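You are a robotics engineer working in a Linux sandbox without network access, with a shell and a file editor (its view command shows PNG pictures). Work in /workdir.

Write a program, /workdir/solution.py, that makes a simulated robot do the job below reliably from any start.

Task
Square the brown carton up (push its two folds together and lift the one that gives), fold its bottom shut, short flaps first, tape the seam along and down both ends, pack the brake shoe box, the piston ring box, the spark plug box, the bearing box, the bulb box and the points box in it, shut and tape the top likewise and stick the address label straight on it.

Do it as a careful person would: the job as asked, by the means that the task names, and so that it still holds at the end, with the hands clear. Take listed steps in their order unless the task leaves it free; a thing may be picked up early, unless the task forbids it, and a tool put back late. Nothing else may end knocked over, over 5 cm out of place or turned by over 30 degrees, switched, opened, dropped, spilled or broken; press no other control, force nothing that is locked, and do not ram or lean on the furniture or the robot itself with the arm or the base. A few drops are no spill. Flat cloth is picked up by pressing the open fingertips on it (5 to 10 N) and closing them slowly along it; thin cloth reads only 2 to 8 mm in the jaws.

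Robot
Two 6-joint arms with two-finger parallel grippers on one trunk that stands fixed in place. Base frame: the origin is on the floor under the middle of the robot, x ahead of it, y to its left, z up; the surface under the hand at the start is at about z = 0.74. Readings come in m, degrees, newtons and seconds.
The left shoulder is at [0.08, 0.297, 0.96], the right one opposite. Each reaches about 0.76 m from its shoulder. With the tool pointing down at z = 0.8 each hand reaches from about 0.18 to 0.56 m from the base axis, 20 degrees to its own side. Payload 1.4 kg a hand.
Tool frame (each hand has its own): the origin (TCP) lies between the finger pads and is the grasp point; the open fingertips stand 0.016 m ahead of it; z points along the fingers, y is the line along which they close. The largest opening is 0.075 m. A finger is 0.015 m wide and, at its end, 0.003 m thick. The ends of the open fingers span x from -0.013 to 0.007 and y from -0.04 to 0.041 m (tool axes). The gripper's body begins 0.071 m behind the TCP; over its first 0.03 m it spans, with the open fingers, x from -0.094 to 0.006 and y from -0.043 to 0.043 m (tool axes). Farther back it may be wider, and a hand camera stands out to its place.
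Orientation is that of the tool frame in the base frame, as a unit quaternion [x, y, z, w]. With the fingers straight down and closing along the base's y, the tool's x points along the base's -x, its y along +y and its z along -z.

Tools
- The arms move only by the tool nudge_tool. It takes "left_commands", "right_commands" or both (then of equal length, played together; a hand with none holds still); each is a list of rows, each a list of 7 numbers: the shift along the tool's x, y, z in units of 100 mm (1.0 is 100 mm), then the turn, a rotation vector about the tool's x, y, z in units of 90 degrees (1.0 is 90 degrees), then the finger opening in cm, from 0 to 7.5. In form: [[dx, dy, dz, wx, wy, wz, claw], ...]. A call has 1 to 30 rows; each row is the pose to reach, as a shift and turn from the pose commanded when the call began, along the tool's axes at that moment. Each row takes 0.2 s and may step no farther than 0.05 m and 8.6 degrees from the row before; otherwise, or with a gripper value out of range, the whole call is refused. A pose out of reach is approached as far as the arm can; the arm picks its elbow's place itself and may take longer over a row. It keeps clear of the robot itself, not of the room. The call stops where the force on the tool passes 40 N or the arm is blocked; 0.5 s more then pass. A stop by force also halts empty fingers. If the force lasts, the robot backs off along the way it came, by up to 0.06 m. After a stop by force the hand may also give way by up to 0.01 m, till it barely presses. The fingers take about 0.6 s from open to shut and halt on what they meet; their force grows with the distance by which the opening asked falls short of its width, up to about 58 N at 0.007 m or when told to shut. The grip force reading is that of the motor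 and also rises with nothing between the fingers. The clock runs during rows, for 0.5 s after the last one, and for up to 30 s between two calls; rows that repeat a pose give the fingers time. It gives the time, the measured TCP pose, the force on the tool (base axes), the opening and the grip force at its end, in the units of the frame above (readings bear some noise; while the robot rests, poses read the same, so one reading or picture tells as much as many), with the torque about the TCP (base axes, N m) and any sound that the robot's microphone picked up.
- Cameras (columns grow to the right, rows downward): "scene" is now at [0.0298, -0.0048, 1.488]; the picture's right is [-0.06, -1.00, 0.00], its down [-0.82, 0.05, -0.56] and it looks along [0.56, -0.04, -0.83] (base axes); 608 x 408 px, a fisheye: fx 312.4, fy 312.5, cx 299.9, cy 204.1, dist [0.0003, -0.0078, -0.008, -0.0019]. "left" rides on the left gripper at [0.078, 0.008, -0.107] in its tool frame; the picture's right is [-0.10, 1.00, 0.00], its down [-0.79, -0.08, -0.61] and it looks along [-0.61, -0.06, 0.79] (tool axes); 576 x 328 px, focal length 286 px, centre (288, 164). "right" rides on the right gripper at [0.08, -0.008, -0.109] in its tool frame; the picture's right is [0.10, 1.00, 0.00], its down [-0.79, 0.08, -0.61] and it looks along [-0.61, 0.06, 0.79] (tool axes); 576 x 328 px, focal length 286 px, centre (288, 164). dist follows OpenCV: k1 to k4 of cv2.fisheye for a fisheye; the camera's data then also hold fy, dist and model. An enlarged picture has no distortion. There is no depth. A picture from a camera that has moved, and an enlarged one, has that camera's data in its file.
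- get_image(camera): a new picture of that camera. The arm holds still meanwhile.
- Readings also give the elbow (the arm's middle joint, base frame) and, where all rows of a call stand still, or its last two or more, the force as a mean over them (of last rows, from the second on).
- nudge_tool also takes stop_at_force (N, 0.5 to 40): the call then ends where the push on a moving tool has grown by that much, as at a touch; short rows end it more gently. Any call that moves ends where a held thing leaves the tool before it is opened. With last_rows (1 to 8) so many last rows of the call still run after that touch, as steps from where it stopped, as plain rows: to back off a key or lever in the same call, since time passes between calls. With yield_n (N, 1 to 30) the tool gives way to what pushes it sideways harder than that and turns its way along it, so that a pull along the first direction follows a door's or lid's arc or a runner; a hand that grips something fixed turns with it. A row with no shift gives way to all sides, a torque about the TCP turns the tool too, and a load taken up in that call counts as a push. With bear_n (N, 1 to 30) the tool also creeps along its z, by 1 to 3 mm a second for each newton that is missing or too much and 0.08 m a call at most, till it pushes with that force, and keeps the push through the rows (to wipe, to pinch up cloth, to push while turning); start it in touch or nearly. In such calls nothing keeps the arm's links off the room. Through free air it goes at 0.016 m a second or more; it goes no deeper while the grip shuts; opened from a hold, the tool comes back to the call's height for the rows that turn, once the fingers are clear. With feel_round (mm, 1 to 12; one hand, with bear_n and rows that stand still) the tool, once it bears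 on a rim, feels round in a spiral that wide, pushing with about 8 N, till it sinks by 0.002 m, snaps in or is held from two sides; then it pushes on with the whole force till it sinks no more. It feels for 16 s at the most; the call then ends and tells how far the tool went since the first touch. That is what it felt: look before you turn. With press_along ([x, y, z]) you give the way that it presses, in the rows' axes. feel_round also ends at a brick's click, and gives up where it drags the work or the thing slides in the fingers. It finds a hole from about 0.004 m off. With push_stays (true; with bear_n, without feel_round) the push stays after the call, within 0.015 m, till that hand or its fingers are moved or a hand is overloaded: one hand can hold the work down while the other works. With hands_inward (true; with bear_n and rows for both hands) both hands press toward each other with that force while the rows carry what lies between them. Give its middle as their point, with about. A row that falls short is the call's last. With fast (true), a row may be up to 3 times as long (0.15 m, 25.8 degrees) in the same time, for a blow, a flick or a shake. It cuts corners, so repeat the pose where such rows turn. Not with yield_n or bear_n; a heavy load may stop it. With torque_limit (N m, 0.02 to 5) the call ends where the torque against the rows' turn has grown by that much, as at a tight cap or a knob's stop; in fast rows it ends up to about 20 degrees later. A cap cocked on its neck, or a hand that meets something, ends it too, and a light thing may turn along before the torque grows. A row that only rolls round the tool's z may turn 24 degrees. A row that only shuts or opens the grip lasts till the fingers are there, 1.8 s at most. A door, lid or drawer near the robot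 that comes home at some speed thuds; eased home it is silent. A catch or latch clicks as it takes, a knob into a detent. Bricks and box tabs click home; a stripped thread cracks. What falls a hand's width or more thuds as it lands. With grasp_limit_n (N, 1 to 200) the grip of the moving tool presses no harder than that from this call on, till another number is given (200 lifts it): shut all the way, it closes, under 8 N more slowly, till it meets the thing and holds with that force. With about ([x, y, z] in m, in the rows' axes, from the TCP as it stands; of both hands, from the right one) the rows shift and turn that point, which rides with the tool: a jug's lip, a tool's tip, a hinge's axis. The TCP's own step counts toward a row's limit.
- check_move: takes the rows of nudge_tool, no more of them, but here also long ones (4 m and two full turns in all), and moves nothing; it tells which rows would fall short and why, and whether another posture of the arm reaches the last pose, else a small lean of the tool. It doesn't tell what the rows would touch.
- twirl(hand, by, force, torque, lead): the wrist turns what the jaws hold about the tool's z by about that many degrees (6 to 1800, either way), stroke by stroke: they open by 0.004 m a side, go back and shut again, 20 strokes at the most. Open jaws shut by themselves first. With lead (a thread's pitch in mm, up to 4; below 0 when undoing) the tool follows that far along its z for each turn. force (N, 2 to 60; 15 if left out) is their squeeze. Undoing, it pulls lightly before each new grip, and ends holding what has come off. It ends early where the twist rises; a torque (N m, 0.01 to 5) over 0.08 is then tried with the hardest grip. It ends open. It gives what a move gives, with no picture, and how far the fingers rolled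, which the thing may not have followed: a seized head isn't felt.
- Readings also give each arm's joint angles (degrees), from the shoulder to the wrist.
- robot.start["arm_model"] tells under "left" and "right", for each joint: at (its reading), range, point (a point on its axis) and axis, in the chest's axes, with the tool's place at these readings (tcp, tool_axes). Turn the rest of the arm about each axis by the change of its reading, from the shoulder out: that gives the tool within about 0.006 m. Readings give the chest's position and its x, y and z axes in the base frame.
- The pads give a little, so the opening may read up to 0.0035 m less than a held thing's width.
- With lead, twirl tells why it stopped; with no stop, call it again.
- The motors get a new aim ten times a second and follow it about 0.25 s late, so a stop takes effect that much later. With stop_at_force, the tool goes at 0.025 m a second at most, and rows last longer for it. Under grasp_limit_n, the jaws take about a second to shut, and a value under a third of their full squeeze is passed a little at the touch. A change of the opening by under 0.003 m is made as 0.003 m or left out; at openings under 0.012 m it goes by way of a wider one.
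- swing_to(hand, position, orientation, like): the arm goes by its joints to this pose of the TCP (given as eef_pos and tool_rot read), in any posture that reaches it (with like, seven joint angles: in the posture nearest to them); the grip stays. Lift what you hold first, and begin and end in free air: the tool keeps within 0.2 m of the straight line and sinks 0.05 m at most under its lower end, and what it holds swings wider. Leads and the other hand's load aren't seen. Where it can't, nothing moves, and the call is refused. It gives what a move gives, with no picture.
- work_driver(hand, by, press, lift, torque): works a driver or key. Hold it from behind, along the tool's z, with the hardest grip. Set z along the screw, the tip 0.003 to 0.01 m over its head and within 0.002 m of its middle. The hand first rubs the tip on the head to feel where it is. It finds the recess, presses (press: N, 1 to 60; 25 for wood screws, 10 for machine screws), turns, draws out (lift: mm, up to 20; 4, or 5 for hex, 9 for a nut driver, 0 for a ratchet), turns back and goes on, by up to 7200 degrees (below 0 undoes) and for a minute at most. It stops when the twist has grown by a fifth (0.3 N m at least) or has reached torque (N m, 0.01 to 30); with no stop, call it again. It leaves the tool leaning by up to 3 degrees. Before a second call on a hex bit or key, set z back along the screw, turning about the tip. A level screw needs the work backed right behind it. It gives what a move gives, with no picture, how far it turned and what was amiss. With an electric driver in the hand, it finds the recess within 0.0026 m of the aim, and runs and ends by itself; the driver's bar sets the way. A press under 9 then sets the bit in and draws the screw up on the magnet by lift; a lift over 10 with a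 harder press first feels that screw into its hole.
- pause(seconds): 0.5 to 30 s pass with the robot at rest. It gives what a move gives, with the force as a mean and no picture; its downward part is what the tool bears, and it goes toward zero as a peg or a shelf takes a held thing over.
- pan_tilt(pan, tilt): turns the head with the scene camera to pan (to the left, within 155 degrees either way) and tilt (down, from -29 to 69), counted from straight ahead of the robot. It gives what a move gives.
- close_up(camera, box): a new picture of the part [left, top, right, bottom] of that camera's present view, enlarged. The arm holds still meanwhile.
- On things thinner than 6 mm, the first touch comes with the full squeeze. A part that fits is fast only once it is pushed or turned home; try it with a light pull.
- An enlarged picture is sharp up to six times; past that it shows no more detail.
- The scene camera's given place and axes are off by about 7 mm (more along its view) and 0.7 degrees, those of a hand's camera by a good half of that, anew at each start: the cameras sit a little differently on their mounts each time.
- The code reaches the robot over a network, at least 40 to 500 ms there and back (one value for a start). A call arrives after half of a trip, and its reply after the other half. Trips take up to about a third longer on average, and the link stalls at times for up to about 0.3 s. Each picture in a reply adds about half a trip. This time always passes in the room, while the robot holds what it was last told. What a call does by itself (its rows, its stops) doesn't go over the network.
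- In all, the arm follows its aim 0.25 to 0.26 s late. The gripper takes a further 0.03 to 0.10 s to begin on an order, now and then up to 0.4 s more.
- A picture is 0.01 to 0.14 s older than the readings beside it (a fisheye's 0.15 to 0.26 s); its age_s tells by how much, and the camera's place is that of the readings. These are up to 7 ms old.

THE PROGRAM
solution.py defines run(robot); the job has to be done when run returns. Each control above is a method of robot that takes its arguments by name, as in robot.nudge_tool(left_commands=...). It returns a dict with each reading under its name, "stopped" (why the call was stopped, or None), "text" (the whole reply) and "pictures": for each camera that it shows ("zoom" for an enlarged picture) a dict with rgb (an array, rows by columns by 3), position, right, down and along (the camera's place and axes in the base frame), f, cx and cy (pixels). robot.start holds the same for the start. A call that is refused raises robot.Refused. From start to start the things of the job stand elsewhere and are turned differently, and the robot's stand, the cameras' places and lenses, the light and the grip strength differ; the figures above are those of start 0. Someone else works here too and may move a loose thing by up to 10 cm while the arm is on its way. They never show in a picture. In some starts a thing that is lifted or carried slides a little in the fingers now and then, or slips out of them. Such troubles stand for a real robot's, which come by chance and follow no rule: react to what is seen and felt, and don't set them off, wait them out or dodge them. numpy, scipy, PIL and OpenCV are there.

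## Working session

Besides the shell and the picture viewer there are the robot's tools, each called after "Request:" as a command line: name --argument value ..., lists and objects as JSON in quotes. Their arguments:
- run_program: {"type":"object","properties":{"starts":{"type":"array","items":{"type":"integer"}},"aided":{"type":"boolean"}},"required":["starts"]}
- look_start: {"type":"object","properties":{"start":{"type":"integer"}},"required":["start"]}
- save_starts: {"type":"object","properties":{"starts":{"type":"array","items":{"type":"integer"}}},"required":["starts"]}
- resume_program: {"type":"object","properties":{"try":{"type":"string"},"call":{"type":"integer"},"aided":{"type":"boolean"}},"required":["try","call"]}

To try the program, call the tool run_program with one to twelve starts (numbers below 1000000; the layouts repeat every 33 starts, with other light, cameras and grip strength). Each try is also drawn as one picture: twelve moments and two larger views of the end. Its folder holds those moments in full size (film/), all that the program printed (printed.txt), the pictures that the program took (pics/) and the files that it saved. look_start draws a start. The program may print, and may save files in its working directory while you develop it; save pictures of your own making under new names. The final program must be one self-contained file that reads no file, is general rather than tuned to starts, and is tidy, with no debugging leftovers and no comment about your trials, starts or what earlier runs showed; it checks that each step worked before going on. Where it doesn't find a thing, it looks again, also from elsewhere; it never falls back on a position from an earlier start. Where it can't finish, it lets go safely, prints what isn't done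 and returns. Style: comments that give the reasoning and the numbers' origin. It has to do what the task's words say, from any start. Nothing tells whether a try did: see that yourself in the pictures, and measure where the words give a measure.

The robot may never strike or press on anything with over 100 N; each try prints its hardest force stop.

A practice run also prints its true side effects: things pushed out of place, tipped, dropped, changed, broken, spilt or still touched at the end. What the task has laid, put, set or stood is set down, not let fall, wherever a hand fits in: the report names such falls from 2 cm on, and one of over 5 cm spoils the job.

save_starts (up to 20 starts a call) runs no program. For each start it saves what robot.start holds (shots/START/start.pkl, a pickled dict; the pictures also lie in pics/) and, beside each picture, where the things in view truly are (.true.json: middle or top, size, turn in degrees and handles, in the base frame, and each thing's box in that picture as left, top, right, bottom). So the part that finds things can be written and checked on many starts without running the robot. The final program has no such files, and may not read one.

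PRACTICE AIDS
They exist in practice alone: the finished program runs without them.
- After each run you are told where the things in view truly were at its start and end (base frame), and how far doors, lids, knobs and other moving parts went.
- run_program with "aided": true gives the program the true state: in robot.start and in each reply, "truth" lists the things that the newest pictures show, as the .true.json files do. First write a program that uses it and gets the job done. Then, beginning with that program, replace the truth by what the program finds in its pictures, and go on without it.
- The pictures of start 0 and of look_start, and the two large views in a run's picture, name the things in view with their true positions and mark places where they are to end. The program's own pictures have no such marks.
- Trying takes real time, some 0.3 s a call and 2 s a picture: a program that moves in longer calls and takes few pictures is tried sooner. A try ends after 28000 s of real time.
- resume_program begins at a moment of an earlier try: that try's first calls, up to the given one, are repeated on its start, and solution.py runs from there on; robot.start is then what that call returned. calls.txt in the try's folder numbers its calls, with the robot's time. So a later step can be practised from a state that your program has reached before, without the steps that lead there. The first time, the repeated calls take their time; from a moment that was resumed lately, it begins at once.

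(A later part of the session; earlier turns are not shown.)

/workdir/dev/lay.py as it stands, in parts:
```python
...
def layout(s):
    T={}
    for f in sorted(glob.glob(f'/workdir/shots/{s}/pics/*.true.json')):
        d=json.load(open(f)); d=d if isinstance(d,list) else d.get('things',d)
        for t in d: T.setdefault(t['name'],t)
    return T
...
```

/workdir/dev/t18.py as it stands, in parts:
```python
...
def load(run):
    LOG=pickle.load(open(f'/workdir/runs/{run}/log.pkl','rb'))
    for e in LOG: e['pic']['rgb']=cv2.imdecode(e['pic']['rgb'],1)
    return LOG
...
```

```bash
cd /workdir; cat dev/base.py dev/t20.py dev/lay.py dev/t24.py dev/mk.sh dev/last.py src/x_exp2.py; ls runs | tail -5; ls runs/047* | head -30; ls shots | head -40 | tr '\n' ' '
```

```text
import glob,pickle,sys,time,json,os
SRC=[f for f in sorted(glob.glob('/workdir/src/[a-w]_*.py'))]
exec(compile(''.join(open(f).read() for f in SRC),'SRC','exec'))
np.set_printoptions(precision=3,suppress=True,linewidth=200)
def loadpic(f):
    d=json.load(open(f[:-4]+'.json')); d={k:(np.array(v) if isinstance(v,list) else v) for k,v in d.items()}; d['rgb']=cv2.imread(f)[...,::-1].copy(); return d
def resample(pics,point,size,head):
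    """what close_up would give, made from pictures taken from the same place"""
    al=unit(point-head['position']); r=unit(np.cross(head['down'],al)); dn=np.cross(al,r); f=304/np.tan(size/2/norm(point-head['position']))
    u,v=np.meshgrid(np.arange(608)+.5-304,np.arange(608)+.5-304); rays=u[...,None]*r+v[...,None]*dn+f*al; out=np.full((608,608,3),90,np.uint8)
    for p in sorted(pics,key=lambda p:p['f']):
        x,y,z=(rays@p[k] for k in('right','down','along'))
        if p.get('model')=='fisheye':
            q=np.hypot(x,y); t=np.arctan2(q,z); k=p['dist']; t=t*(1+k[0]*t**2+k[1]*t**4+k[2]*t**6+k[3]*t**8); x,y=x*t/q,y*t/q
        else: x,y=x/z,y/z
        mx,my=(p['cx']-.5+p['f']*x).astype('f4'),(p['cy']-.5+p['f']*y).astype('f4'); H,W=p['rgb'].shape[:2]; ok=(mx>0)&(mx<W-1)&(my>0)&(my<H-1)
        out[ok]=cv2.remap(p['rgb'],mx,my,cv2.INTER_LINEAR)[ok]
    return dict(rgb=out,position=head['position'],right=r,down=dn,along=al,f=f,cx=304,cy=304)
class OffEyes(Eyes):
    def __init__(s,pics,head): s.pics,s.head=pics,head; s.mount,s.cast=np.zeros(6),np.zeros(2); s.views=[]
    def view(s,point,size,shrink=2):
        v=View(resample(s.pics,point,size,s.head),s.mount,s.cast,shrink); s.views.append(v); return v
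def overlay(v,parts,size=None):
    im=cv2.resize(v.picture['rgb'],v.shape[::-1],interpolation=cv2.INTER_AREA)[...,::-1].copy()
    im[v.hidden]=im[v.hidden]//2+np.uint8([60,0,0]); cv2.drawContours(im,cv2.findContours(v.draw(parts),0,1)[0],-1,(0,255,0)); return im if size is None else cv2.resize(im,(size,size))
exec(open('t18.py').read().split("if __name__")[0])
G=vec(-.0047,.007,.0013,-.0363,.0072,.0085)
def findtip(v,tip,axes):
    dark=np.clip((.17-v.chroma[...,1])/.08,-1,1); p=np.zeros(2); F=finger(G)@axes.T
    for r in (.035,.022,.022):
        w=dark*v.cover(np.r_[tip+v.axes[:,:2]@p,0][None],r)
        p,s=v.fit(w,lambda p:[tip+F+v.axes[:,:2]@p],p,[.004,.004],finest=.05)
    return v.project(tip+v.axes[:,:2]@p),s/w.clip(0).sum()
for run in sys.argv[1:]:
    LOG=load(run); T={t['name']:t for e in LOG[:10] for t in e['truth']}; m0=np.zeros(6)
    e=[e for e in LOG if e['tag']=='flat'][0]; v=View(e['pic'],m0,0); t=T['brown carton']; R0=rot(Z,t['yaw']+90); c=vec(*t['centre'])-R0[:,1]*.075; c[2]=.745
    cast=np.median(v.chroma[v.draw([Block(c,R0,vec(.1,.15,0)).corners()])>0],0)-CARD_COLOUR
    O=[]; arms={h:Arm(h) for h in('left','right')}
    for i,e in enumerate([e for e in LOG if e['tag']=='tip']):
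        if i%10 in(8,7): continue
        tip,axes,q,o=e['arms'][e['arm']]; v=View(e['pic'],m0,cast,1); u,s=findtip(v,tip,axes)
        if s>.93: O.append((arms[e['arm']],q,v,u))
    for use in (slice(None),):
        def f(x):
            for a,p in zip(arms.values(),x[6:].reshape(2,8)): a.calibrate(np.r_[p[:5]*vec(.4,.4,.4,3,1),0],p[5:]*.002)
            m=x[:6]*vec(.005,.005,.007,.45,.45,.45); r=[]
            for a,q,v,u in O[use]: v.remount(m); P=a.chain(q)[0]; r+=list((v.project(P)-u)/v.scale(P)/.001)
            return np.r_[r,x]
        s=least_squares(f,np.zeros(22)); f(s.x); m=s.x[:6]*vec(.005,.005,.007,.45,.45,.45); Cov=np.linalg.inv(s.jac.T@s.jac)
        print(run,len(O),'rms %.2f'%s.fun[:-22].std(),'mount',m[:3]*1e3,m[3:]*10,[(a.offsets,a.shift*1e3) for a in arms.values()],'sd q3',np.sqrt(Cov[9,9])*3,'sd cam z',np.sqrt(Cov[2,2])*7)
    for e in LOG:
        if e['tag'] in COL:
            t=T[e['tag']]; v=View(e['pic'],m,cast); h=vec(*t['size'])/2; c=vec(*t['centre']); t0=time.time()
            p,s=v.fit(1.-2*v.mask('wood')-v.mask('card'),lambda p:[Block(vec(p[0],p[1],c[2]),rot(Z,p[2]),h).corners()],[c[0]+.004,c[1]-.003,t['yaw']+7],[.006,.006,8]); print(e['tag'][:6],(p[:2]-c[:2])*1e3,round(p[2]-t['yaw'],1),end='; ')
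    print()
import json,glob,numpy as np
def layout(s):
    T={}
    for f in sorted(glob.glob(f'/workdir/shots/{s}/pics/*.true.json')):
        d=json.load(open(f)); d=d if isinstance(d,list) else d.get('things',d)
        for t in d: T.setdefault(t['name'],t)
    return T
if __name__=='__main__':
    import pprint
    T=layout(0); 
    for n in T: print(n,{k:v for k,v in T[n].items() if k!='name'})
exec(open('base.py').read())
for run in ('047_start0','047_start4','047_start6'):
    LOG=pickle.load(open(f'/workdir/runs/{run}/log.pkl','rb'))[:10]; T={t['name']:t for e in LOG for t in e['truth']}
    for e in LOG: e['pic']['rgb']=cv2.imdecode(e['pic']['rgb'],1)
    head=loadpic(f'/workdir/runs/{run}/pics/002_scene.png'); E=OffEyes([e['pic'] for e in LOG]+[head],head); t0=time.time()
    E.balance(); E.room(); print(E.cast,E.edge,E.wall,E.card.centre,E.card.half,time.time()-t0)
    c=E.carton([Tube(vec(.42,.05,0),0,0)]); t=T['brown carton']; print(c,vec(*t['centre'])-rot(Z,t['yaw']+90)[:,1]*.075,t['yaw']+90,time.time()-t0)
    B=E.boxes(BOXES,c)
    for n in BOXES: print(n[:6],(B[n].centre-T[n]['centre'])[:2]*1e3 if n in B else None,round(wrap(yaw_of(B[n])-T[n]['yaw'],90)) if n in B else '',round(E.fit_box(E.beside(c,vec(*T[n]['centre']),.22),n,lying(T[n]['centre'],T[n]['yaw'],BOXES[n][1]/2))[0],2),end='; ')
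    g=E.gun(vec(.47,-.3,.77)); print('\ngun',(g.origin-T['red tape gun']['centre'])*1e3,yaw_of(g)-T['red tape gun']['yaw'],time.time()-t0)
    l=E.label(vec(.6,-.43,.815),.815,.5); print('label',l and ((l.centre-T['address label']['centre'])*1e3,yaw_of(l)-T['address label']['yaw']-90),time.time()-t0)
#!/bin/bash
cd /workdir/dev; cat last_.py "$@" > ../solution.py
import pickle,sys,numpy as np
def recs(run):
    o=[]
    with open(f'/workdir/runs/{run}/log.pkl','rb') as f:
        while 1:
            try: o.append(pickle.load(f))
            except EOFError: return o
if __name__=='__main__':
    out={}
    if len(sys.argv)>1:
        t=[float(l.split()[1]) for l in open(f'/workdir/runs/{sys.argv[1]}/calls.txt') if l.split()[0]==sys.argv[2]][0]
        for run in sys.argv[:2:-1]+[sys.argv[1]]:
            for r in recs(run):
                if r[1]<=t+.06: out[r[0]]=(r[2].tolist(),r[3].tolist(),r[9] if len(r)>9 else None)
    open('/workdir/dev/last_.py','w').write(f'LAST={out!r}\n')
import pickle
np.set_printoptions(precision=4,suppress=True,linewidth=200)
def run(robot):
    rig=Rig(robot); L,R=rig.arms; LOG=[]; truth={}
    rig.read(robot.pan_tilt(pan=0,tilt=55))
    rd=rig.read
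    def read(r):
        if r['stopped'] or 'out of reach' in r['text']: print([l for l in r['text'].split('\n') if 'reach' in l or 'stopped' in l])
        return rd(r)
    rig.read=read
    def look(tag,arm=None):
        rep=rig.read(robot.get_image(camera='scene'))
        for t in rep['truth']: truth[t['name']]=t
        if arm: LOG.append(dict(tag=tag,truth=[t for t in rep['truth'] if t['name']==N],arm=arm.name,pose=(arm.tip,arm.axes,arm.joints,arm.opening),aim=arm.aim.tip))
    rest={L:Goal(vec(.2,.55,.97),tilted(40,18,0),0),R:Goal(vec(.29,-.315,1.),tilted(-30,20,0),0)}
    for a in rig.arms: rig.travel(a,rest[a],[])
    look(0); N='bulb box'; t=truth['brown carton']; c=vec(*t['centre'])-rot(Z,t['yaw']+90)[:,1]*.075
    for a in rig.arms:
        s=a.side
        look(0); t=truth[N]; P=vec(*t['centre'])
        ax=max((tilted(t['yaw']+k,0,0) for k in (0,180)),key=lambda x:min(a.slack(P,x),30)-10*x[0,0])
        rig.travel(a,Goal(P+Z*.07,ax,.07),[]); rig.settle(a); rig.move({a:Goal(P+Z*.003,ax)},step=.01); rig.settle(a); look('open',a); rig.grip(a,0,30); look('grip',a)
        rig.move({a:Goal(P+Z*.08,ax)}); look('lift',a)
        rng=np.random.default_rng(1); n=0
        while n<22:
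            p=rng.uniform([.28,-.2,.83],[.6,.35,.95])*[1,s,1]; x=tilted(rng.uniform(-120,40)*s,rng.uniform(0,60),rng.uniform(-150,40)*s)
            if a.slack(p,x)<3 or rig.clearance(a,a.inverse(p,x),[])<.05 or a.spheres(a.inverse(p,x))[:,1].min()<-.38: continue
            try: rig.travel(a,Goal(p,x),[Block(vec(.5,0,.74),np.eye(3),vec(.5,.7,.06)),Block(vec(.5,-.6,.9),np.eye(3),vec(1,.19,1))])
            except Trouble as e: print(e); continue
            n+=1; look('pose',a)
        P=vec(min(c[0],.44),c[1]-.03,.772); rig.travel(a,Goal(P+Z*.06,tilted(0,0,0)),[]); rig.move({a:Goal(P,tilted(0,0,0))},step=.008); rig.grip(a,.07); rig.move({a:a.aim.moved(Z*.08)})
        for p,x in (((.3,.0,0),DOWN),((.42,-.0,0),tilted(-s*30,20,0)),((.55,0,0),tilted(-s*40,50,-s*50))):
            p=vec(p[0]+.08*(c[0]>.45 and p[0]<.35),c[1]+.1*s,.78); rig.travel(a,Goal(p+Z*.04,x,0),[]); rig.move({a:Goal(p,x)}); rig.settle(a); zs=[]
            for z in (.765,.758,.752,.746,.74,.734): rig.move({a:Goal(p*FLAT+Z*z,x)},hold=1); zs.append(a.tip[2])
            print(a.name,p,np.round(np.array(zs)*1e3-740,1)); rig.move({a:Goal(p+Z*.04,x)})
        rig.travel(a,rest[a],[])
        pickle.dump(LOG,open('log.pkl','wb'))
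047_start4
047_start6
048_start0
048_start20
048_start4
runs/047_start0:
calls.txt
film
film.png
log.pkl
pics
printed.txt
solution.py

runs/047_start20:
calls.txt
film
film.png
pics
printed.txt
solution.py

runs/047_start4:
calls.txt
film
film.png
log.pkl
pics
printed.txt
solution.py

runs/047_start6:
calls.txt
film
film.png
0 1 10 11 12 13 14 15 16 17 18 19 2 20 21 22 23 24 25 26 27 28 29 3 30 31 32 4 5 6 7 8 9 
```

```bash
cd /workdir; cat dev/lib0.py
```

```text
import numpy as np, cv2, pickle
from scipy.spatial.transform import Rotation as Rot
np.set_printoptions(precision=4,suppress=True,linewidth=160)
LO=np.array([-148,-88,2,-88,2,-118.]);HI=np.array([173,118,175,88,178,118.])
X,Y,Z=np.eye(3)
def V(*a): return np.array(a,float)
def unit(v): v=np.asarray(v,float); return v/np.linalg.norm(v)
def rv(v): return Rot.from_rotvec(v).as_matrix()
def rot(axis,deg): return rv(unit(axis)*np.radians(deg))
def logR(R): return Rot.from_matrix(R).as_rotvec()
def frame(z,y=None,x=None):
    z=unit(z)
    if y is not None:
        x=unit(np.cross(y,z))
    else:
        x=unit(np.asarray(x,float)-z*np.dot(x,z))
    return np.column_stack([x,np.cross(z,x),z])
DOWN=np.diag([-1.,1,-1])
def model(hand):
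    s=1 if hand=='left' else -1
    P=np.array([[.06,.3*s,0],[.08,.3*s,0],[.08,.3*s,.264],[.02,.3*s,.509],[.02,.3*s,.583],[.02,.3*s,.583]])+[0,0,.96]
    A=np.array([[0,0,-s],[0,1,0],[0,1,0],[0,1,0],[-s,0,0],[0,1,0.]])
    tcp=np.array([.064,.1337*s,.583+.96]); R=np.array([[1,0,0],[0,0,-s],[0,s,0.]])
    return P,A,tcp,R
def rod(a,t):
    K=np.array([[0,-a[2],a[1]],[a[2],0,-a[0]],[-a[1],a[0],0]]); return np.eye(3)+np.sin(t)*K+(1-np.cos(t))*K@K
def fk(hand,q,links=False):
    P,A,t,R=model(hand); q=np.radians(q)
    for j in range(5,-1,-1):
        r=rod(A[j],q[j]); t=P[j]+r@(t-P[j]); R=r@R
        P[j+1:]=P[j]+(P[j+1:]-P[j])@r.T
    return (t,R,P) if links else (t,R)
def ik(hand,p,R):
    s=1 if hand=='left' else -1
    W=np.asarray(p)+R@np.array([-.044,0,-.1663])
    d=W-np.array([.06,.3*s,.96]); a=np.arctan2(d[1],d[0]); q0=-s*a
    Rz=rod(Z,-a); d=Rz@d; Rl=Rz@R; z=Rl[:,2]
    q4=np.arccos(np.clip(-s*z[1],-1,1))
    pit=np.arctan2(z[0],z[2])
    e=np.array([np.sin(pit),np.cos(pit)])
    w=np.array([d[0]-.02,d[2]])-.074*e
    L1=.264;L2=np.hypot(.06,.245);off=np.arctan2(.06,.245)
    c=(w@w-L1*L1-L2*L2)/(2*L1*L2)
    if abs(c)>1: return None
    el=np.arccos(c)
    q1=np.arctan2(w[0],w[1])-np.arctan2(L2*np.sin(el),L1+L2*np.cos(el))
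    q2=el+off; q3=pit-q1-q2; q3=(q3+np.pi)%(2*np.pi)-np.pi
    R0=rod(Y,pit)@rod(-s*X,q4)@np.array([[1,0,0],[0,0,-s],[0,s,0.]])
    D=R0.T@Rl; q5=-s*np.arctan2(D[1,0],D[0,0])
    return np.degrees([q0,q1,q2,q3,q4,q5])
def margin(hand,p,R):
    q=ik(hand,p,R)
    if q is None: return -99
    return min(np.min(np.minimum(q-LO,HI-q)),q[2]-14)
class Arm:
    pass
class Bot:
    def __init__(s,robot):
        s.r=robot; s.a={h:Arm() for h in ('left','right')}; s.L=s.a['left']; s.Rt=s.a['right']
        s.truth={}
        s.read(robot.start)
        for h,a in s.a.items(): a.cp=a.p.copy(); a.cR=a.R.copy(); a.cg=a.open*100 if a.grip<3 else 0; a.name=h
        if robot.start['t']>0:
            for h,(p,R,g) in LAST.items(): a=s.a[h]; a.cp=V(*p); a.cR=np.array(R); a.cg=a.cg if g is None else g
    def read(s,r):
        s.last=r
        for t in r.get('truth') or []: s.truth[t['name']]=t
        if 'left_eef_pos' not in r: return
        s.t=r['t']
        for h,a in s.a.items():
            a.p=V(*r[h+'_eef_pos']); a.R=Rot.from_quat(r[h+'_tool_rot']).as_matrix(); a.f=V(*r[h+'_wrist_force']); a.tq=V(*r[h+'_ft_torque'])
            a.open=r[h+'_opening']; a.grip=r[h+'_grip_force']; a.q=np.delete(r[h+'_joint angles'],2)
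    def notes(s,r):
        keys=('t:','left_','right_','chest','head pan','stops so far')
        return [l for l in r['text'].split('\n') if not l.startswith(keys) and 'joints allow' not in l]
    def send(s,paths,**kw):
        n=len(next(iter(paths.values())))
        for k in range(0,n,30):
            args={}
            for h,P in paths.items():
                a=s.a[h]
                args[h+'_commands']=[[float(v) for v in (*(a.cR.T@(p-a.cp)*10),*(logR(a.cR.T@R)/(np.pi/2)),np.clip(g,0,7.5))] for p,R,g in P[k:k+30]]
            r=s.r.nudge_tool(**args,**kw); s.read(r)
            for h,P in paths.items():
                a=s.a[h]; a.cp,a.cR,a.cg=P[k:k+30][-1]
                if not r['stopped']:
                    with open('log.pkl','ab') as f: pickle.dump((h,s.t,a.cp,a.cR,a.p,a.R,a.q,a.f,a.tq,a.cg),f)
            nt=s.notes(r)
            if nt: print('  NOTE',s.t,nt)
            if r['stopped'] or 'out of reach' in r['text'] or 'bear_n' in kw or 'yield_n' in kw:
                for h in paths: a=s.a[h]; a.cp=a.p.copy(); a.cR=a.R.copy()
                if r['stopped']: return r
        return r
    def go(s,left=None,right=None,v=.03,w=7.,hold=0,**kw):
        """each: list of waypoints (p,R,g), None entries keep"""
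        W={h:(x if isinstance(x,list) else [x]) for h,x in (('left',left),('right',right)) if x is not None}
        cur={h:(s.a[h].cp,s.a[h].cR,s.a[h].cg) for h in W}; paths={h:[] for h in W}
        for i in range(len(next(iter(W.values())))):
            nxt={h:tuple(c if x is None else (np.asarray(x,float) if j<2 else x) for j,(c,x) in enumerate(zip(cur[h],(tuple(W[h][i])+(None,None))[:3]))) for h in W}
            n=max(max(int(np.ceil(max(np.linalg.norm(nxt[h][0]-cur[h][0])/v,np.degrees(np.linalg.norm(logR(cur[h][1].T@nxt[h][1])))/w)-1e-6)) for h in W),1)
            for h in W:
                d=logR(cur[h][1].T@nxt[h][1])
                for k in range(1,n+1): paths[h].append((cur[h][0]+(nxt[h][0]-cur[h][0])*k/n,cur[h][1]@rv(d*k/n),nxt[h][2]))
            cur=nxt
        for h in W:
            paths[h]+=[paths[h][-1]]*hold
            m=min(margin(h,p,R) for p,R,g in paths[h])
            if m<1: print('  MARGIN',h,m,paths[h][-1][0])
        return s.send(paths,**kw)
    def joint(s,h,p,R,g=None):
        a=s.a[h]; q0=ikf(h,a.cp,a.cR)[0]; q1=np.clip(ikf(h,p,R)[0],LO+V(2,2,16,2,2,2),HI-2); g=a.cg if g is None else g
        return s.go(**{h:[fk(h,q0+(q1-q0)*k/8)+(g,) for k in range(1,9)]},v=.04,w=8)
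    def pic(s,cam):
        r=s.r.get_image(camera=cam); s.read(r); return r['pictures'][cam]
    def zoom(s,cam,box):
        r=s.r.close_up(camera=cam,box=[int(b) for b in box]); s.read(r); return r['pictures']['zoom']
    def st(s,tag='',hs='lr'):
        for h,a in s.a.items():
            if h[0] in hs: print(f'{tag} t={s.t} {h[0]} p={a.p} err={np.round((a.p-a.cp)*1e3,1)} rerr={np.round(np.degrees(logR(a.R@a.cR.T)),1)} F={a.f} T={a.tq} op={a.open} gr={a.grip}')
CAMP={'left':V(.078,.008,-.107),'right':V(.08,-.008,-.109)}
CAMR={'left':frame([-.61,-.06,.79],x=[-.1,1,0]),'right':frame([-.61,.06,.79],x=[.1,1,0])}
def lookpose(h,eye,target,best=True):
    """tool pose that puts the camera at eye looking at target (upper half of the picture), best joint margin"""
    out=[]
    d=unit(np.asarray(target)-eye)
    for ro in range(0,360,10):
        Rc=frame(d,x=np.cross(d,V(.01,.02,1)))@rot(Z,ro)@rot(X,-12)
        R=Rc@CAMR[h].T; p=eye-R@CAMP[h]
        out.append((min(margin(h,p,R),25)-0.02*abs(np.degrees(np.linalg.norm(logR(R@DOWN.T)))),p,R))
    m,p,R=max(out,key=lambda o:o[0]); return p,R
def project(P,cam):
    d=np.asarray(P,float)-cam['position']; x=d@cam['right'];y=d@cam['down'];z=d@cam['along']
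    if cam.get('model')=='fisheye':
        r=np.hypot(x,y); t=np.arctan2(r,z); k=cam['dist']; td=t*(1+k[0]*t**2+k[1]*t**4+k[2]*t**6+k[3]*t**8)
        return np.stack([cam['cx']+cam['f']*td*x/r,cam['cy']+cam['fy']*td*y/r],-1)
    return np.stack([cam['cx']+cam['f']*x/z,cam['cy']+cam['f']*y/z],-1)
def ray(uv,cam):
    uv=np.asarray(uv,float); x=(uv[...,0]-cam['cx'])/cam['f']; y=(uv[...,1]-cam['cy'])/cam.get('fy',cam['f'])
    if cam.get('model')=='fisheye':
        td=np.hypot(x,y); t=td.copy(); k=cam['dist']
        for _ in range(6): t=td/(1+k[0]*t**2+k[1]*t**4+k[2]*t**6+k[3]*t**8)
        sc=np.tan(t)/np.maximum(td,1e-9); x=x*sc;y=y*sc
    return x[...,None]*cam['right']+y[...,None]*cam['down']+cam['along']
def onz(uv,cam,z):
    d=ray(uv,cam); return cam['position']+d*((z-cam['position'][2])/d[...,2])[...,None]
def zoom_at(B,cam,P,size):
    c=B.pic(cam) if cam!='scene' or not hasattr(B,'scam') else B.scam
    if cam=='scene': B.scam=c
    u=project(P,c); r=size/2*c['f']/np.linalg.norm(np.asarray(P)-c['position'])
    H,W=c['rgb'].shape[:2]
    return B.zoom(cam,[max(0,u[0]-r),max(0,u[1]-r),min(W,u[0]+r),min(H,u[1]+r)])

def tr(B,tag='',full=False):
    T={t['name']:t for t in B.last.get('truth') or []}
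    o=[]
    for n,t in T.items():
        if n=='brown carton': o.append(f"C{t['centre']} y{t['yaw']} t{t['tilt']}")
        elif n.startswith('brown carton') and 'now' in t: o.append(''.join(w[0] for w in n.split()[2:])+('=%g'%t['now']))
    print(tag,B.t,' '.join(o))
def tip(p,R): return p-R[:,2]*.016
def cf(B):
    T=B.truth['brown carton']; c=V(*T['centre']); R0=rot(Z,T['yaw']+90); c[2]=.74
    return c,R0,R0[:,0],R0[:,1]
def cs(a): return np.cos(np.radians(a)),np.sin(np.radians(a))
def hull(h,p,R,o=0.):
    S=[]
    for z,xb,t in ((.016,-.006,.003),(.004,-.015,.004),(-.008,-.025,.006),(-.02,-.035,.01),(-.033,-.048,.014),(-.045,-.07,.019),(-.056,-.094,.023)):
        for x in np.linspace(xb,.006,3):
            for sg in (1,-1): S+=[(x,sg*(o/2+t),z,0),(x,sg*o/2,z,0)]
    for x in (-.094,-.044,.006):
        for y in (-.043,0,.043): S+=[(x,y,-.066,0),(x,y,-.095,0)]
    S+=[(-.044,0,z,.03) for z in (-.11,-.135)]+[(.086,0,-.122,.018),(.05,0,-.124,.007),(.02,0,-.124,.007)]
    S=np.array(S); S[:,:3]=p+S[:,:3]@R.T
    q=ik(h,p,R)
    if q is not None:
        _,_,P=fk(h,q,True); W=P[4]; e=unit(W-P[3]); n=unit(np.cross(Z,P[1]-P[0])); b=np.cross(n,e)
        A=[(*W,.035),(*(W-b*.05),.035),(*P[3],.047)]
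        A+=[(*(P[3]+(P[2]-P[3])*t),.042) for t in (.25,.5,.75,1)]
        S=np.vstack([S,A])
    return S
def boxdist(S,box):
    c,R,hs=box; d=np.abs((S[:,:3]-c)@R)-hs
    return np.linalg.norm(np.maximum(d,0),axis=1)+np.minimum(d.max(1),0)-S[:,3]
def panels(C,R0,top,short=(0,0),long=(0,0),low=.74):
    """standing carton: C centre (xy), top = z of long flap hinges; short=(left,right), long=(near,far) fold angles"""
    C=V(C[0],C[1],0); o={}
    for nm,d,half,off,a,dz in (('left',Y,.074,.111,short[0],-.004),('right',-Y,.074,.111,short[1],-.004),('near',-X,.11,.076,long[0],0),('far',X,.11,.076,long[1],0)):
        d=R0@d; e=np.cross(Z,d); u=Z*cs(a)[0]-d*cs(a)[1]
        o[nm+' wall']=(C+d*off+Z*(top+low)/2,np.column_stack([d,e,Z]),V(.002,half,(top-low)/2+dz))
        o[nm]=(C+d*off+Z*(top+dz)+u*.0375,np.column_stack([np.cross(e,u),e,u]),V(.002,half,.0375))
    return o
def clear(h,p,R,obs,o=0.,skip=0):
    S=hull(h,p,R,o)[skip:]; return min((round(float(boxdist(S,b).min())*1e3),n) for n,b in obs.items())
def cf2(B):
    l=V(*B.truth['brown carton left wall']['centre']); r=V(*B.truth['brown carton right wall']['centre'])
    ay=unit((l-r)*[1,1,0]); ax=np.cross(ay,Z); C=(l+r)/2; top=C[2]+.051; C[2]=0
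    return C,np.column_stack([ax,ay,Z]),ax,ay,top
```

View /workdir/start0/pics/000_scene.png

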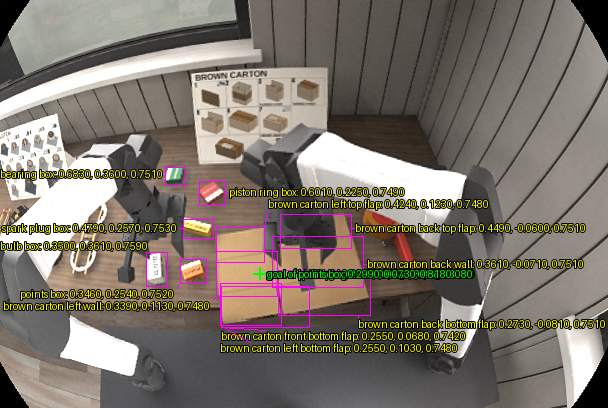

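```bash
cd /workdir/dev; python lay.py | cut -c1-330; python - <<'E'
from lay import *
for s in range(33):
    T=layout(s); t=T.get('brown carton'); 
    f=lambda n:('%s %.2f,%.2f,%d'%(n[:3],*T[n]['centre'][:2],T[n]['yaw'])) if n in T else n[:3]+' -'
    print(s,'C %.2f,%.2f,%d'%(*t['centre'][:2],t['yaw']+90),'|',' '.join(f(n) for n in ('brake shoe box','bulb box','spark plug box','points box','bearing box','piston ring box','red tape gun','address label')))
E
```

```text
brown carton {'centre': [0.344, 0.078, 0.742], 'size': [0.22, 0.101, 0.004], 'yaw': -83.0, 'tilt': 0, 'foot_top_z': [0.74, 0.743], 'box': [87, 9, 248, 99]}
brake shoe box {'centre': [0.569, 0.407, 0.758], 'size': [0.11, 0.052, 0.036], 'yaw': 79.0, 'tilt': 0, 'foot_top_z': [0.74, 0.776], 'box': [357, 185, 368, 215]}
brown carton inside {'top': [0.299, 0.073, 0.818], 'size': [0.208, 0.138], 'yaw': -83.0}
piston ring box {'centre': [0.601, 0.225, 0.749], 'size': [0.056, 0.056, 0.018], 'yaw': -52.0, 'tilt': 0, 'foot_top_z': [0.74, 0.758], 'box': [263, 193, 309, 229]}
spark plug box {'centre': [0.479, 0.257, 0.753], 'size': [0.09, 0.026, 0.026], 'yaw': 71.0, 'tilt': 0, 'foot_top_z': [0.74, 0.766], 'box': [269, 141, 334, 177]}
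bearing box {'centre': [0.683, 0.36, 0.751], 'size': [0.054, 0.054, 0.022], 'yaw': 177.0, 'tilt': 0, 'foot_top_z': [0.74, 0.762], 'box': [343, 223, 372, 243]}
bulb box {'centre': [0.35, 0.361, 0.759], 'size': [0.07, 0.04, 0.038], 'yaw': -169.0, 'tilt': 0, 'foot_top_z': [0.74, 0.778], 'box': [365, 29, 413, 109]}
points box {'centre': [0.346, 0.254, 0.752], 'size': [0.055, 0.038, 0.024], 'yaw': 110.0, 'tilt': 0, 'foot_top_z': [0.74, 0.764], 'box': [264, 42, 322, 98]}
address label {'centre': [0.535, -0.438, 0.815], 'size': [0.076, 0.114, 0.0], 'yaw': -96.0, 'tilt': 0, 'foot_top_z': [0.814, 0.816]}
brown carton back bottom flap {'centre': [0.273, -0.081, 0.751], 'handles': [[0.247, -0.12, 0.751]], 'moves': 'turns', 'axis': [0.12, -0.99, 0.0], 'pivot': [0.311, -0.077, 0.751], 'now': 0.0, 'shut_open': [90.0, 0.0], 'box': [0, 0, 84, 61]}
brown carton back wall {'centre': [0.361, -0.071, 0.751], 'moves': 'turns', 'axis': [-0.99, -0.12, 0.0], 'pivot': [0.374, -0.18, 0.749], 'now': 178.0, 'shut_open': [90.0, 0.0], 'box': [0, 41, 137, 145]}
brown carton front bottom flap {'centre': [0.255, 0.068, 0.742], 'handles': [[0.222, 0.1, 0.742]], 'moves': 'turns', 'axis': [-0.12, 0.99, 0.0], 'pivot': [0.293, 0.072, 0.742], 'now': 0.0, 'shut_open': [90.0, 0.0], 'box': [58, 0, 217, 41]}
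brown carton left bottom flap {'centre': [0.255, 0.103, 0.748], 'handles': [[0.228, 0.076, 0.749]], 'moves': 'turns', 'axis': [0.12, -0.99, 0.03], 'pivot': [0.293, 0.107, 0.748], 'now': 0.0, 'shut_open': [90.0, 0.0], 'box': [62, 0, 217, 45]}
brown carton left wall {'centre': [0.339, 0.113, 0.748], 'moves': 'turns', 'axis': [-0.99, -0.12, 0.0], 'pivot': [0.348, 0.038, 0.749], 'now': 2.0, 'shut_open': [90.0, 0.0], 'box': [89, 15, 247, 119]}
brown carton back top flap {'centre': [0.449, -0.06, 0.751], 'handles': [[0.479, -0.057, 0.751]], 'moves': 'turns', 'axis': [-0.12, 0.99, 0.0], 'pivot': [0.411, -0.065, 0.751], 'now': 0.0, 'shut_open': [90.0, 0.0], 'box': [0, 122, 162, 183]}
brown carton left top flap {'centre': [0.424, 0.123, 0.748], 'handles': [[0.453, 0.126, 0.748]], 'moves': 'turns', 'axis': [-0.12, 0.99, -0.03], 'pivot': [0.386, 0.118, 0.748], 'now': 0.0, 'shut_open': [90.0, 0.0], 'box': [137, 97, 259, 162]}
0 C 0.34,0.08,7 | bra 0.57,0.41,79 bul 0.35,0.36,-169 spa 0.48,0.26,71 poi 0.35,0.25,110 bea 0.68,0.36,177 pis 0.60,0.23,-52 red - add 0.54,-0.44,-96
1 C 0.46,-0.03,-2 | bra 0.69,0.28,123 bul 0.52,0.28,149 spa 0.35,0.27,-62 poi 0.45,0.14,-100 bea 0.58,0.39,-117 pis 0.56,0.12,-173 red - add 0.59,-0.54,-99
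2 C 0.47,-0.02,3 | bra 0.73,0.26,60 bul 0.47,0.19,166 spa 0.49,0.28,49 poi 0.68,0.40,-51 bea 0.59,0.18,-28 pis 0.75,0.06,79 red - add 0.77,-0.43,-77
3 C 0.37,-0.06,6 | bra 0.55,0.36,19 bul 0.38,0.27,143 spa 0.57,0.10,75 poi 0.64,0.17,-84 bea 0.32,0.13,-61 pis 0.59,-0.08,-34 red - add -Traceback (most recent call last):
  File "<stdin>", line 5, in <module>
TypeError: 'NoneType' object is not subscriptable
```

```bash
cd /workdir/dev; python - <<'E'
from lay import *
import collections
N=collections.Counter()
for s in range(33):
    T=layout(s); t=T.get('brown carton'); N.update(n for n in T if not n.startswith('brown'))
    f=lambda n:('%s %.2f,%.2f,%d'%(n[:3],*T[n]['centre'][:2],T[n]['yaw'])) if n in T else n[:3]+' -'
    print(s,'C %.2f,%.2f,%d'%(*t['centre'][:2],t['yaw']+90) if t else 'C -','|',' '.join(f(n) for n in ('brake shoe box','bulb box','spark plug box','points box','bearing box','piston ring box','red tape gun','address label')))
print(N)
E
cat /workdir/runs/047_start4/printed.txt | head -20; ls /workdir/runs; cat mont.py
```

```text
0 C 0.34,0.08,7 | bra 0.57,0.41,79 bul 0.35,0.36,-169 spa 0.48,0.26,71 poi 0.35,0.25,110 bea 0.68,0.36,177 pis 0.60,0.23,-52 red - add 0.54,-0.44,-96
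1 C 0.46,-0.03,-2 | bra 0.69,0.28,123 bul 0.52,0.28,149 spa 0.35,0.27,-62 poi 0.45,0.14,-100 bea 0.58,0.39,-117 pis 0.56,0.12,-173 red - add 0.59,-0.54,-99
2 C 0.47,-0.02,3 | bra 0.73,0.26,60 bul 0.47,0.19,166 spa 0.49,0.28,49 poi 0.68,0.40,-51 bea 0.59,0.18,-28 pis 0.75,0.06,79 red - add 0.77,-0.43,-77
3 C 0.37,-0.06,6 | bra 0.55,0.36,19 bul 0.38,0.27,143 spa 0.57,0.10,75 poi 0.64,0.17,-84 bea 0.32,0.13,-61 pis 0.59,-0.08,-34 red - add -
4 C - | bra 0.72,0.49,98 bul 0.42,0.50,-20 spa 0.58,0.33,83 poi 0.41,0.42,125 bea 0.69,0.35,-96 pis 0.72,0.00,22 red 0.56,-0.20,5 add 0.64,-0.33,-90
5 C - | bra 0.63,0.40,78 bul 0.34,0.28,-109 spa 0.46,0.37,19 poi 0.64,0.24,132 bea 0.36,0.40,-19 pis 0.70,0.11,132 red - add 0.60,-0.50,-92
6 C 0.43,0.01,0 | bra 0.63,0.36,139 bul 0.29,0.29,-14 spa 0.65,0.24,-120 poi 0.38,0.40,-140 bea 0.60,-0.02,-162 pis 0.32,0.18,-45 red - add 0.54,-0.47,-90
7 C 0.49,-0.00,-2 | bra 0.67,0.36,144 bul 0.46,0.39,-78 spa 0.41,0.17,-40 poi 0.67,0.20,-51 bea 0.54,0.40,94 pis 0.43,0.28,30 red - add 0.65,-0.49,-95
8 C 0.45,0.08,2 | bra 0.52,0.51,-1 bul 0.37,0.28,-134 spa 0.62,0.34,174 poi 0.26,0.29,-51 bea 0.48,0.37,-106 pis 0.51,0.29,1 red - add -
9 C 0.43,0.14,21 | bra 0.59,0.46,-88 bul 0.35,0.50,-145 spa 0.51,0.54,89 poi 0.42,0.35,-83 bea 0.49,0.36,3 pis 0.59,0.28,24 red - add 0.60,-0.38,-83
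10 C 0.46,0.09,-9 | bra 0.39,0.33,-57 bul 0.44,0.53,35 spa 0.69,0.28,-90 poi 0.51,0.41,-67 bea 0.67,0.41,94 pis 0.56,0.27,4 red - add 0.69,-0.38,-90
11 C 0.48,0.06,0 | bra 0.62,0.40,-93 bul 0.48,0.43,-176 spa 0.36,0.43,88 poi 0.33,0.27,-171 bea 0.52,0.32,-44 pis 0.65,0.24,-121 red - add 0.59,-0.42,-90
12 C - | bra 0.70,0.34,-92 bul 0.44,0.26,-177 spa 0.44,0.35,-145 poi 0.66,0.02,-126 bea 0.55,0.27,-22 pis 0.33,0.30,8 red - add 0.59,-0.44,-97
13 C 0.38,-0.02,15 | bra 0.44,0.39,-107 bul 0.45,0.26,130 spa 0.69,0.30,95 poi 0.54,0.13,26 bea 0.32,0.16,114 pis 0.56,0.24,-1 red - add -
14 C 0.38,0.08,13 | bra 0.53,0.40,1 bul 0.34,0.27,37 spa 0.40,0.45,-42 poi 0.70,0.33,-59 bea 0.61,0.11,81 pis 0.52,0.31,87 red - add 0.46,-0.40,-85
15 C 0.43,0.15,15 | bra 0.56,0.46,180 bul 0.25,0.30,-62 spa 0.44,0.54,25 poi 0.43,0.38,-93 bea 0.31,0.49,51 pis 0.52,0.35,65 red 0.44,-0.18,0 add 0.56,-0.33,-107
16 C 0.48,0.06,0 | bra 0.70,0.27,-40 bul 0.50,0.21,-33 spa 0.55,0.35,-97 poi 0.50,0.45,-10 bea 0.64,0.37,108 pis 0.66,0.14,-119 red - add 0.59,-0.42,-90
17 C 0.53,0.10,0 | bra 0.65,0.41,80 bul 0.40,0.30,-64 spa 0.75,0.40,109 poi 0.40,0.46,-26 bea 0.48,0.32,9 pis 0.58,0.28,-112 red - add 0.64,-0.38,-90
18 C 0.38,0.01,0 | bra 0.61,0.23,41 bul 0.38,0.29,16 spa 0.33,0.18,-88 poi 0.26,0.26,-100 bea 0.39,0.37,23 pis 0.50,0.17,-126 red - add 0.49,-0.47,-90
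19 C 0.40,0.05,16 | bra 0.32,0.48,-91 bul 0.26,0.40,94 spa 0.46,0.33,-139 poi 0.56,0.23,142 bea 0.65,0.32,66 pis 0.35,0.25,-127 red - add 0.51,-0.45,-94
20 C 0.33,-0.00,2 | bra 0.54,0.34,-36 bul 0.37,0.38,149 spa 0.40,0.26,-32 poi 0.25,0.19,12 bea 0.55,0.10,5 pis 0.50,0.22,-134 red - add 0.62,-0.45,-52
21 C 0.48,0.15,0 | bra 0.61,0.51,86 bul 0.36,0.43,-78 spa 0.49,0.46,-58 poi 0.66,0.16,68 bea 0.70,0.43,22 pis 0.66,0.24,84 red - add 0.59,-0.33,-90
22 C 0.32,0.09,15 | bra 0.65,0.41,173 bul 0.41,0.35,10 spa 0.36,0.54,-7 poi 0.27,0.44,112 bea 0.28,0.26,-162 pis 0.54,0.21,67 red - add 0.62,-0.34,-73
23 C 0.36,-0.02,24 | bra 0.53,0.28,-68 bul 0.65,0.29,-71 spa 0.34,0.35,114 poi 0.59,0.11,-120 bea 0.62,-0.10,37 pis 0.59,0.02,91 red - add 0.53,-0.53,-88
24 C - | bra 0.49,0.43,-103 bul 0.63,0.45,-116 spa 0.51,0.25,160 poi 0.26,0.40,-108 bea 0.35,0.51,-159 pis 0.37,0.32,-113 red - add 0.50,-0.40,-82
25 C - | bra 0.56,0.41,121 bul 0.40,0.49,119 spa 0.58,0.25,1 poi 0.43,0.38,-21 bea 0.35,0.37,-120 pis 0.71,0.29,42 red - add 0.59,-0.38,-90
26 C 0.33,-0.06,20 | bra 0.57,0.23,-112 bul 0.29,0.28,-110 spa 0.41,0.29,-148 poi 0.31,0.14,90 bea 0.42,0.12,-110 pis 0.55,0.07,-5 red - add 0.47,-0.54,-98
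27 C 0.43,0.05,6 | bra 0.59,0.51,12 bul 0.44,0.36,164 spa 0.46,0.24,29 poi 0.55,0.34,100 bea 0.59,0.23,157 pis 0.65,0.37,35 red - add 0.69,-0.43,-97
28 C 0.39,-0.07,32 | bra 0.41,0.15,147 bul 0.37,0.32,-48 spa 0.49,0.34,-150 poi 0.30,0.18,54 bea 0.64,-0.15,111 pis 0.54,0.13,-164 red - add 0.56,-0.55,-77
29 C 0.41,-0.03,-1 | bra 0.46,0.31,-173 bul 0.28,0.33,54 spa 0.56,0.11,167 poi 0.61,0.21,-56 bea 0.41,0.21,-102 pis 0.30,0.20,46 red - add 0.60,-0.50,-74
30 C 0.39,-0.04,-12 | bra 0.35,0.32,155 bul 0.49,0.15,-166 spa 0.53,0.39,157 poi 0.34,0.22,173 bea 0.53,0.29,-106 pis 0.64,0.04,-132 red - add 0.53,-0.48,-90
31 C 0.47,0.07,22 | bra 0.46,0.47,174 bul 0.62,0.22,-19 spa 0.57,0.34,-93 poi 0.38,0.25,-58 bea 0.46,0.35,117 pis 0.68,0.44,-72 red - add 0.66,-0.40,-82
32 C - | bra 0.61,0.33,-61 bul 0.37,0.29,-136 spa 0.41,0.15,-25 poi 0.78,0.19,78 bea 0.53,0.17,140 pis 0.66,-0.04,110 red - add 0.57,-0.55,-84
Counter({'brake shoe box': 33, 'piston ring box': 33, 'spark plug box': 33, 'bearing box': 33, 'bulb box': 33, 'points box': 33, 'address label': 30, 'steel plate': 5, 'red tape gun': 2, 'clutch hub': 2, 'plate rest': 2})
002_start1
004_start0
005_start0
006_start0
007_start6
008_start6
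009_start6
010_start6
011_start6
012_start6
013_start6
014_start6
015_start6
016_start6
017_start6
018_start6
019_start6
020_start6
021_start6
022_start6
023_start6
024_start6
025_start6
026_start6
027_start6
028_start6
029_start6
030_start6
031_start6
032_start6
033_start6
034_start6
035_start6
036_start6
037_start6
038_start6
039_start6
040_start6
041_start6
042_start6
043_start6
044_start6
045_start6
046_start6
047_start0
047_start20
047_start4
047_start6
048_start0
048_start20
048_start4
import sys
from PIL import Image,ImageDraw
def mont(files,out,cols=3,w=608):
    ims=[Image.open(f).convert('RGB') for f in files]
    ims=[i.resize((w,int(i.height*w/i.width)),Image.LANCZOS) if i.width!=w else i for i in ims]
    rows=[ims[i:i+cols] for i in range(0,len(ims),cols)]
    H=sum(max(i.height for i in r) for r in rows)
    M=Image.new('RGB',(w*min(cols,len(ims)),H));y=0;k=0;d=ImageDraw.Draw(M)
    for r in rows:
        for j,i in enumerate(r):
            M.paste(i,(j*w,y)); d.text((j*w+3,y+3),files[k].split('/')[-1][:-4],fill=(255,255,0));k+=1
        y+=max(i.height for i in r)
    M.save(out)
if __name__=='__main__':
    mont(sys.argv[3:],'/workdir/v/m.png',int(sys.argv[1]),int(sys.argv[2]))
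```

View /workdir/runs/047_start4/film.png

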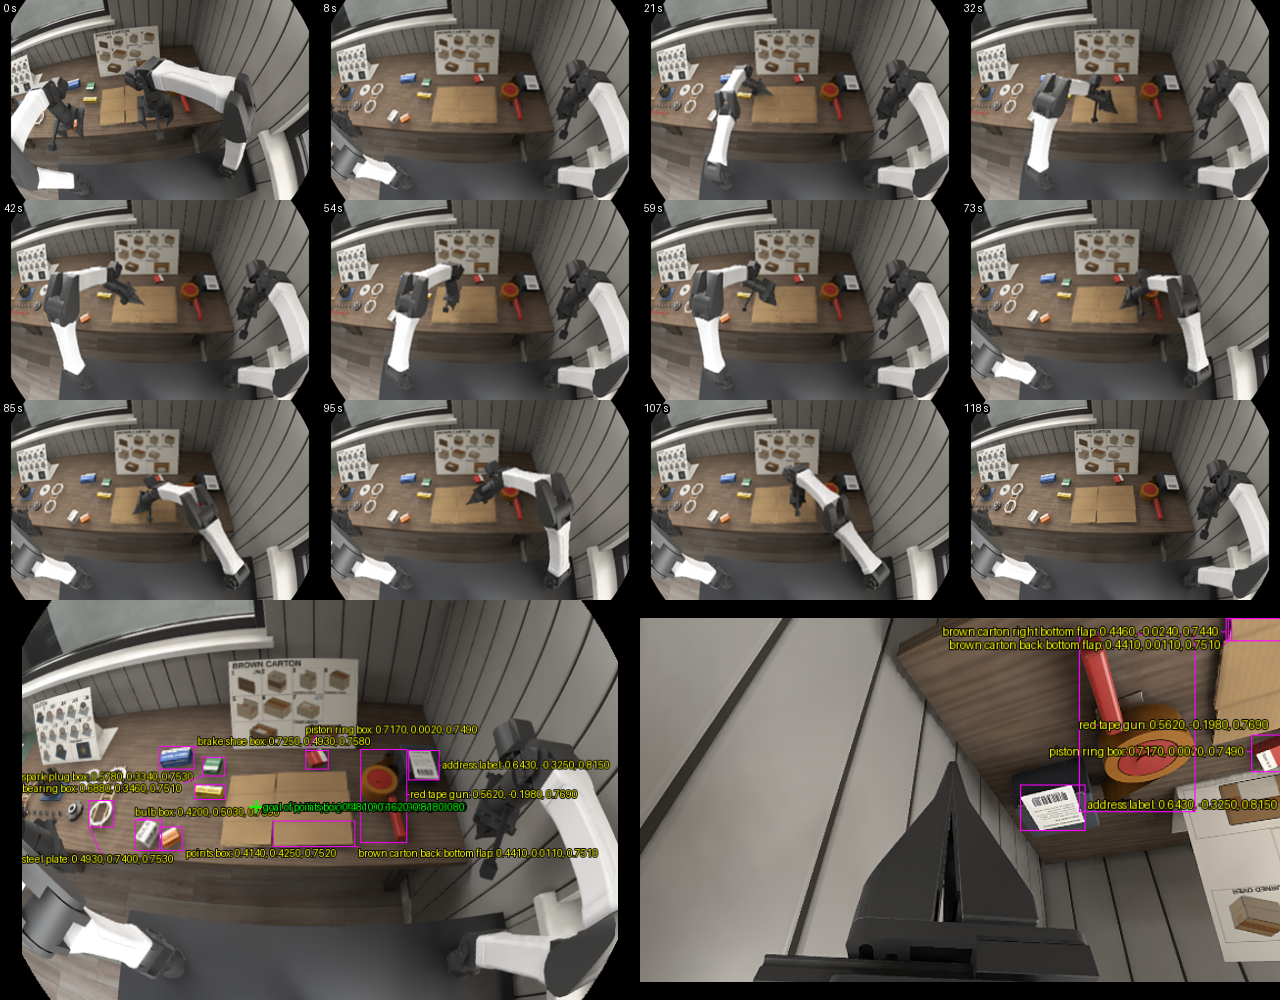

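```bash
cd /workdir/runs; cat 047_start4/printed.txt | head; tail -n 30 046_start6/printed.txt | cut -c1-220; grep -l "snap" */printed.txt; tail -3 046_start6/calls.txt; python - <<'E'
import pickle
for s in (0,4,6):
    L=pickle.load(open(f'047_start{s}/log.pkl','rb')); T={t['name']:t for e in L for t in e['truth']}
    print(s,{n:(t.get('centre') or t.get('top'),t.get('yaw'),t.get('size')) for n,t in T.items() if 'carton' not in n and 'box' not in n})
E
```

```text
 396.2 C[0.39, -0.036, 0.866] y-20.0 t90 fbf=90.2 ftf=0.9 lbf=92.3 rbf=90
 414.3 C[0.34, 0.039, 0.866] y-85.0 t90 rw=87.4 lw=87.4 rbf=89.9 lbf=92.2 ltf=1.2 bw=92.6 bbf=90.2 fbf=90.2
off 432.4 {'centre': [0.434, -0.478, 0.902], 'size': [0.076, 0.114, 0.0], 'yaw': -91.0, 'tilt': 42, 'foot_top_z': [0.866, 0.938]} [ 0.3905 -0.4764  0.9349] 0.0003
0.07 [-32.   9.  53.] -1.0 42 [0.934, 1.005] [-28. -25.  79.]
0.05 [-36.   6.  35.] 0.0 38 [0.919, 0.985] [-29. -31.  60.]
0.025 [-33.   2.  21.] -1.0 19 [0.919, 0.957] [-28. -42.  31.]
0.008 [-32.   0.  12.] -1.0 1 [0.919, 0.94] [-27. -46.  14.]
press [-32.  -1.  12.] -1.0 0 [0.919, 0.939] [-27. -46.  13.]
open [-32.  -2.   9.] -1.0 0 [0.919, 0.933] [-28. -47.  11.]
back [-33.  -3.   2.] -1.0 0 [0.919, 0.92] [-30. -82.   8.]
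away [-33.  -3.   2.] -1.0 0 [0.919, 0.92] [ -29. -152.   50.]
wiped [-35. -77.   2.] -1.0 0 [0.919, 0.92] [ -29. -152.   50.]
done [-35. -77.   2.] -1.0 0 [0.919, 0.92] [ -29. -152.   50.]
032_start6/printed.txt
034_start6/printed.txt
035_start6/printed.txt
253 465.1 s close_up
254 467.5 s nudge_tool
255 467.7 s close_up
0 {'address label': ([0.535, -0.438, 0.815], -96.0, [0.076, 0.114, 0.0]), 'red tape gun': ([0.428, -0.282, 0.769], 6.0, [0.307, 0.125, 0.058]), 'steel plate': ([0.393, 0.64, 0.753], -80.0, [0.105, 0.105, 0.002]), 'plate rest': ([0.468, 0.64, 0.746], -90.0, [0.06, 0.27, 0.012]), 'label feeder': ([0.561, -0.441, 0.777], -96.0, [0.12, 0.118, 0.075]), 'clutch hub': ([0.398, 0.785, 0.754], -78.0, [0.08, 0.08, 0.028])}
4 {'address label': ([0.643, -0.325, 0.815], -90.0, [0.076, 0.114, 0.0]), 'red tape gun': ([0.562, -0.198, 0.769], 5.0, [0.307, 0.125, 0.058]), 'steel plate': ([0.493, 0.74, 0.753], -80.0, [0.105, 0.105, 0.002])}
6 {'address label': ([0.543, -0.475, 0.815], -90.0, [0.076, 0.114, 0.0]), 'steel plate': ([0.393, 0.59, 0.753], -80.0, [0.105, 0.105, 0.002]), 'red tape gun': ([0.462, -0.348, 0.769], 5.0, [0.307, 0.125, 0.058]), 'clutch hub': ([0.398, 0.735, 0.754], -78.0, [0.08, 0.08, 0.028]), 'plate rest': ([0.468, 0.59, 0.746], -90.0, [0.06, 0.27, 0.012])}
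```

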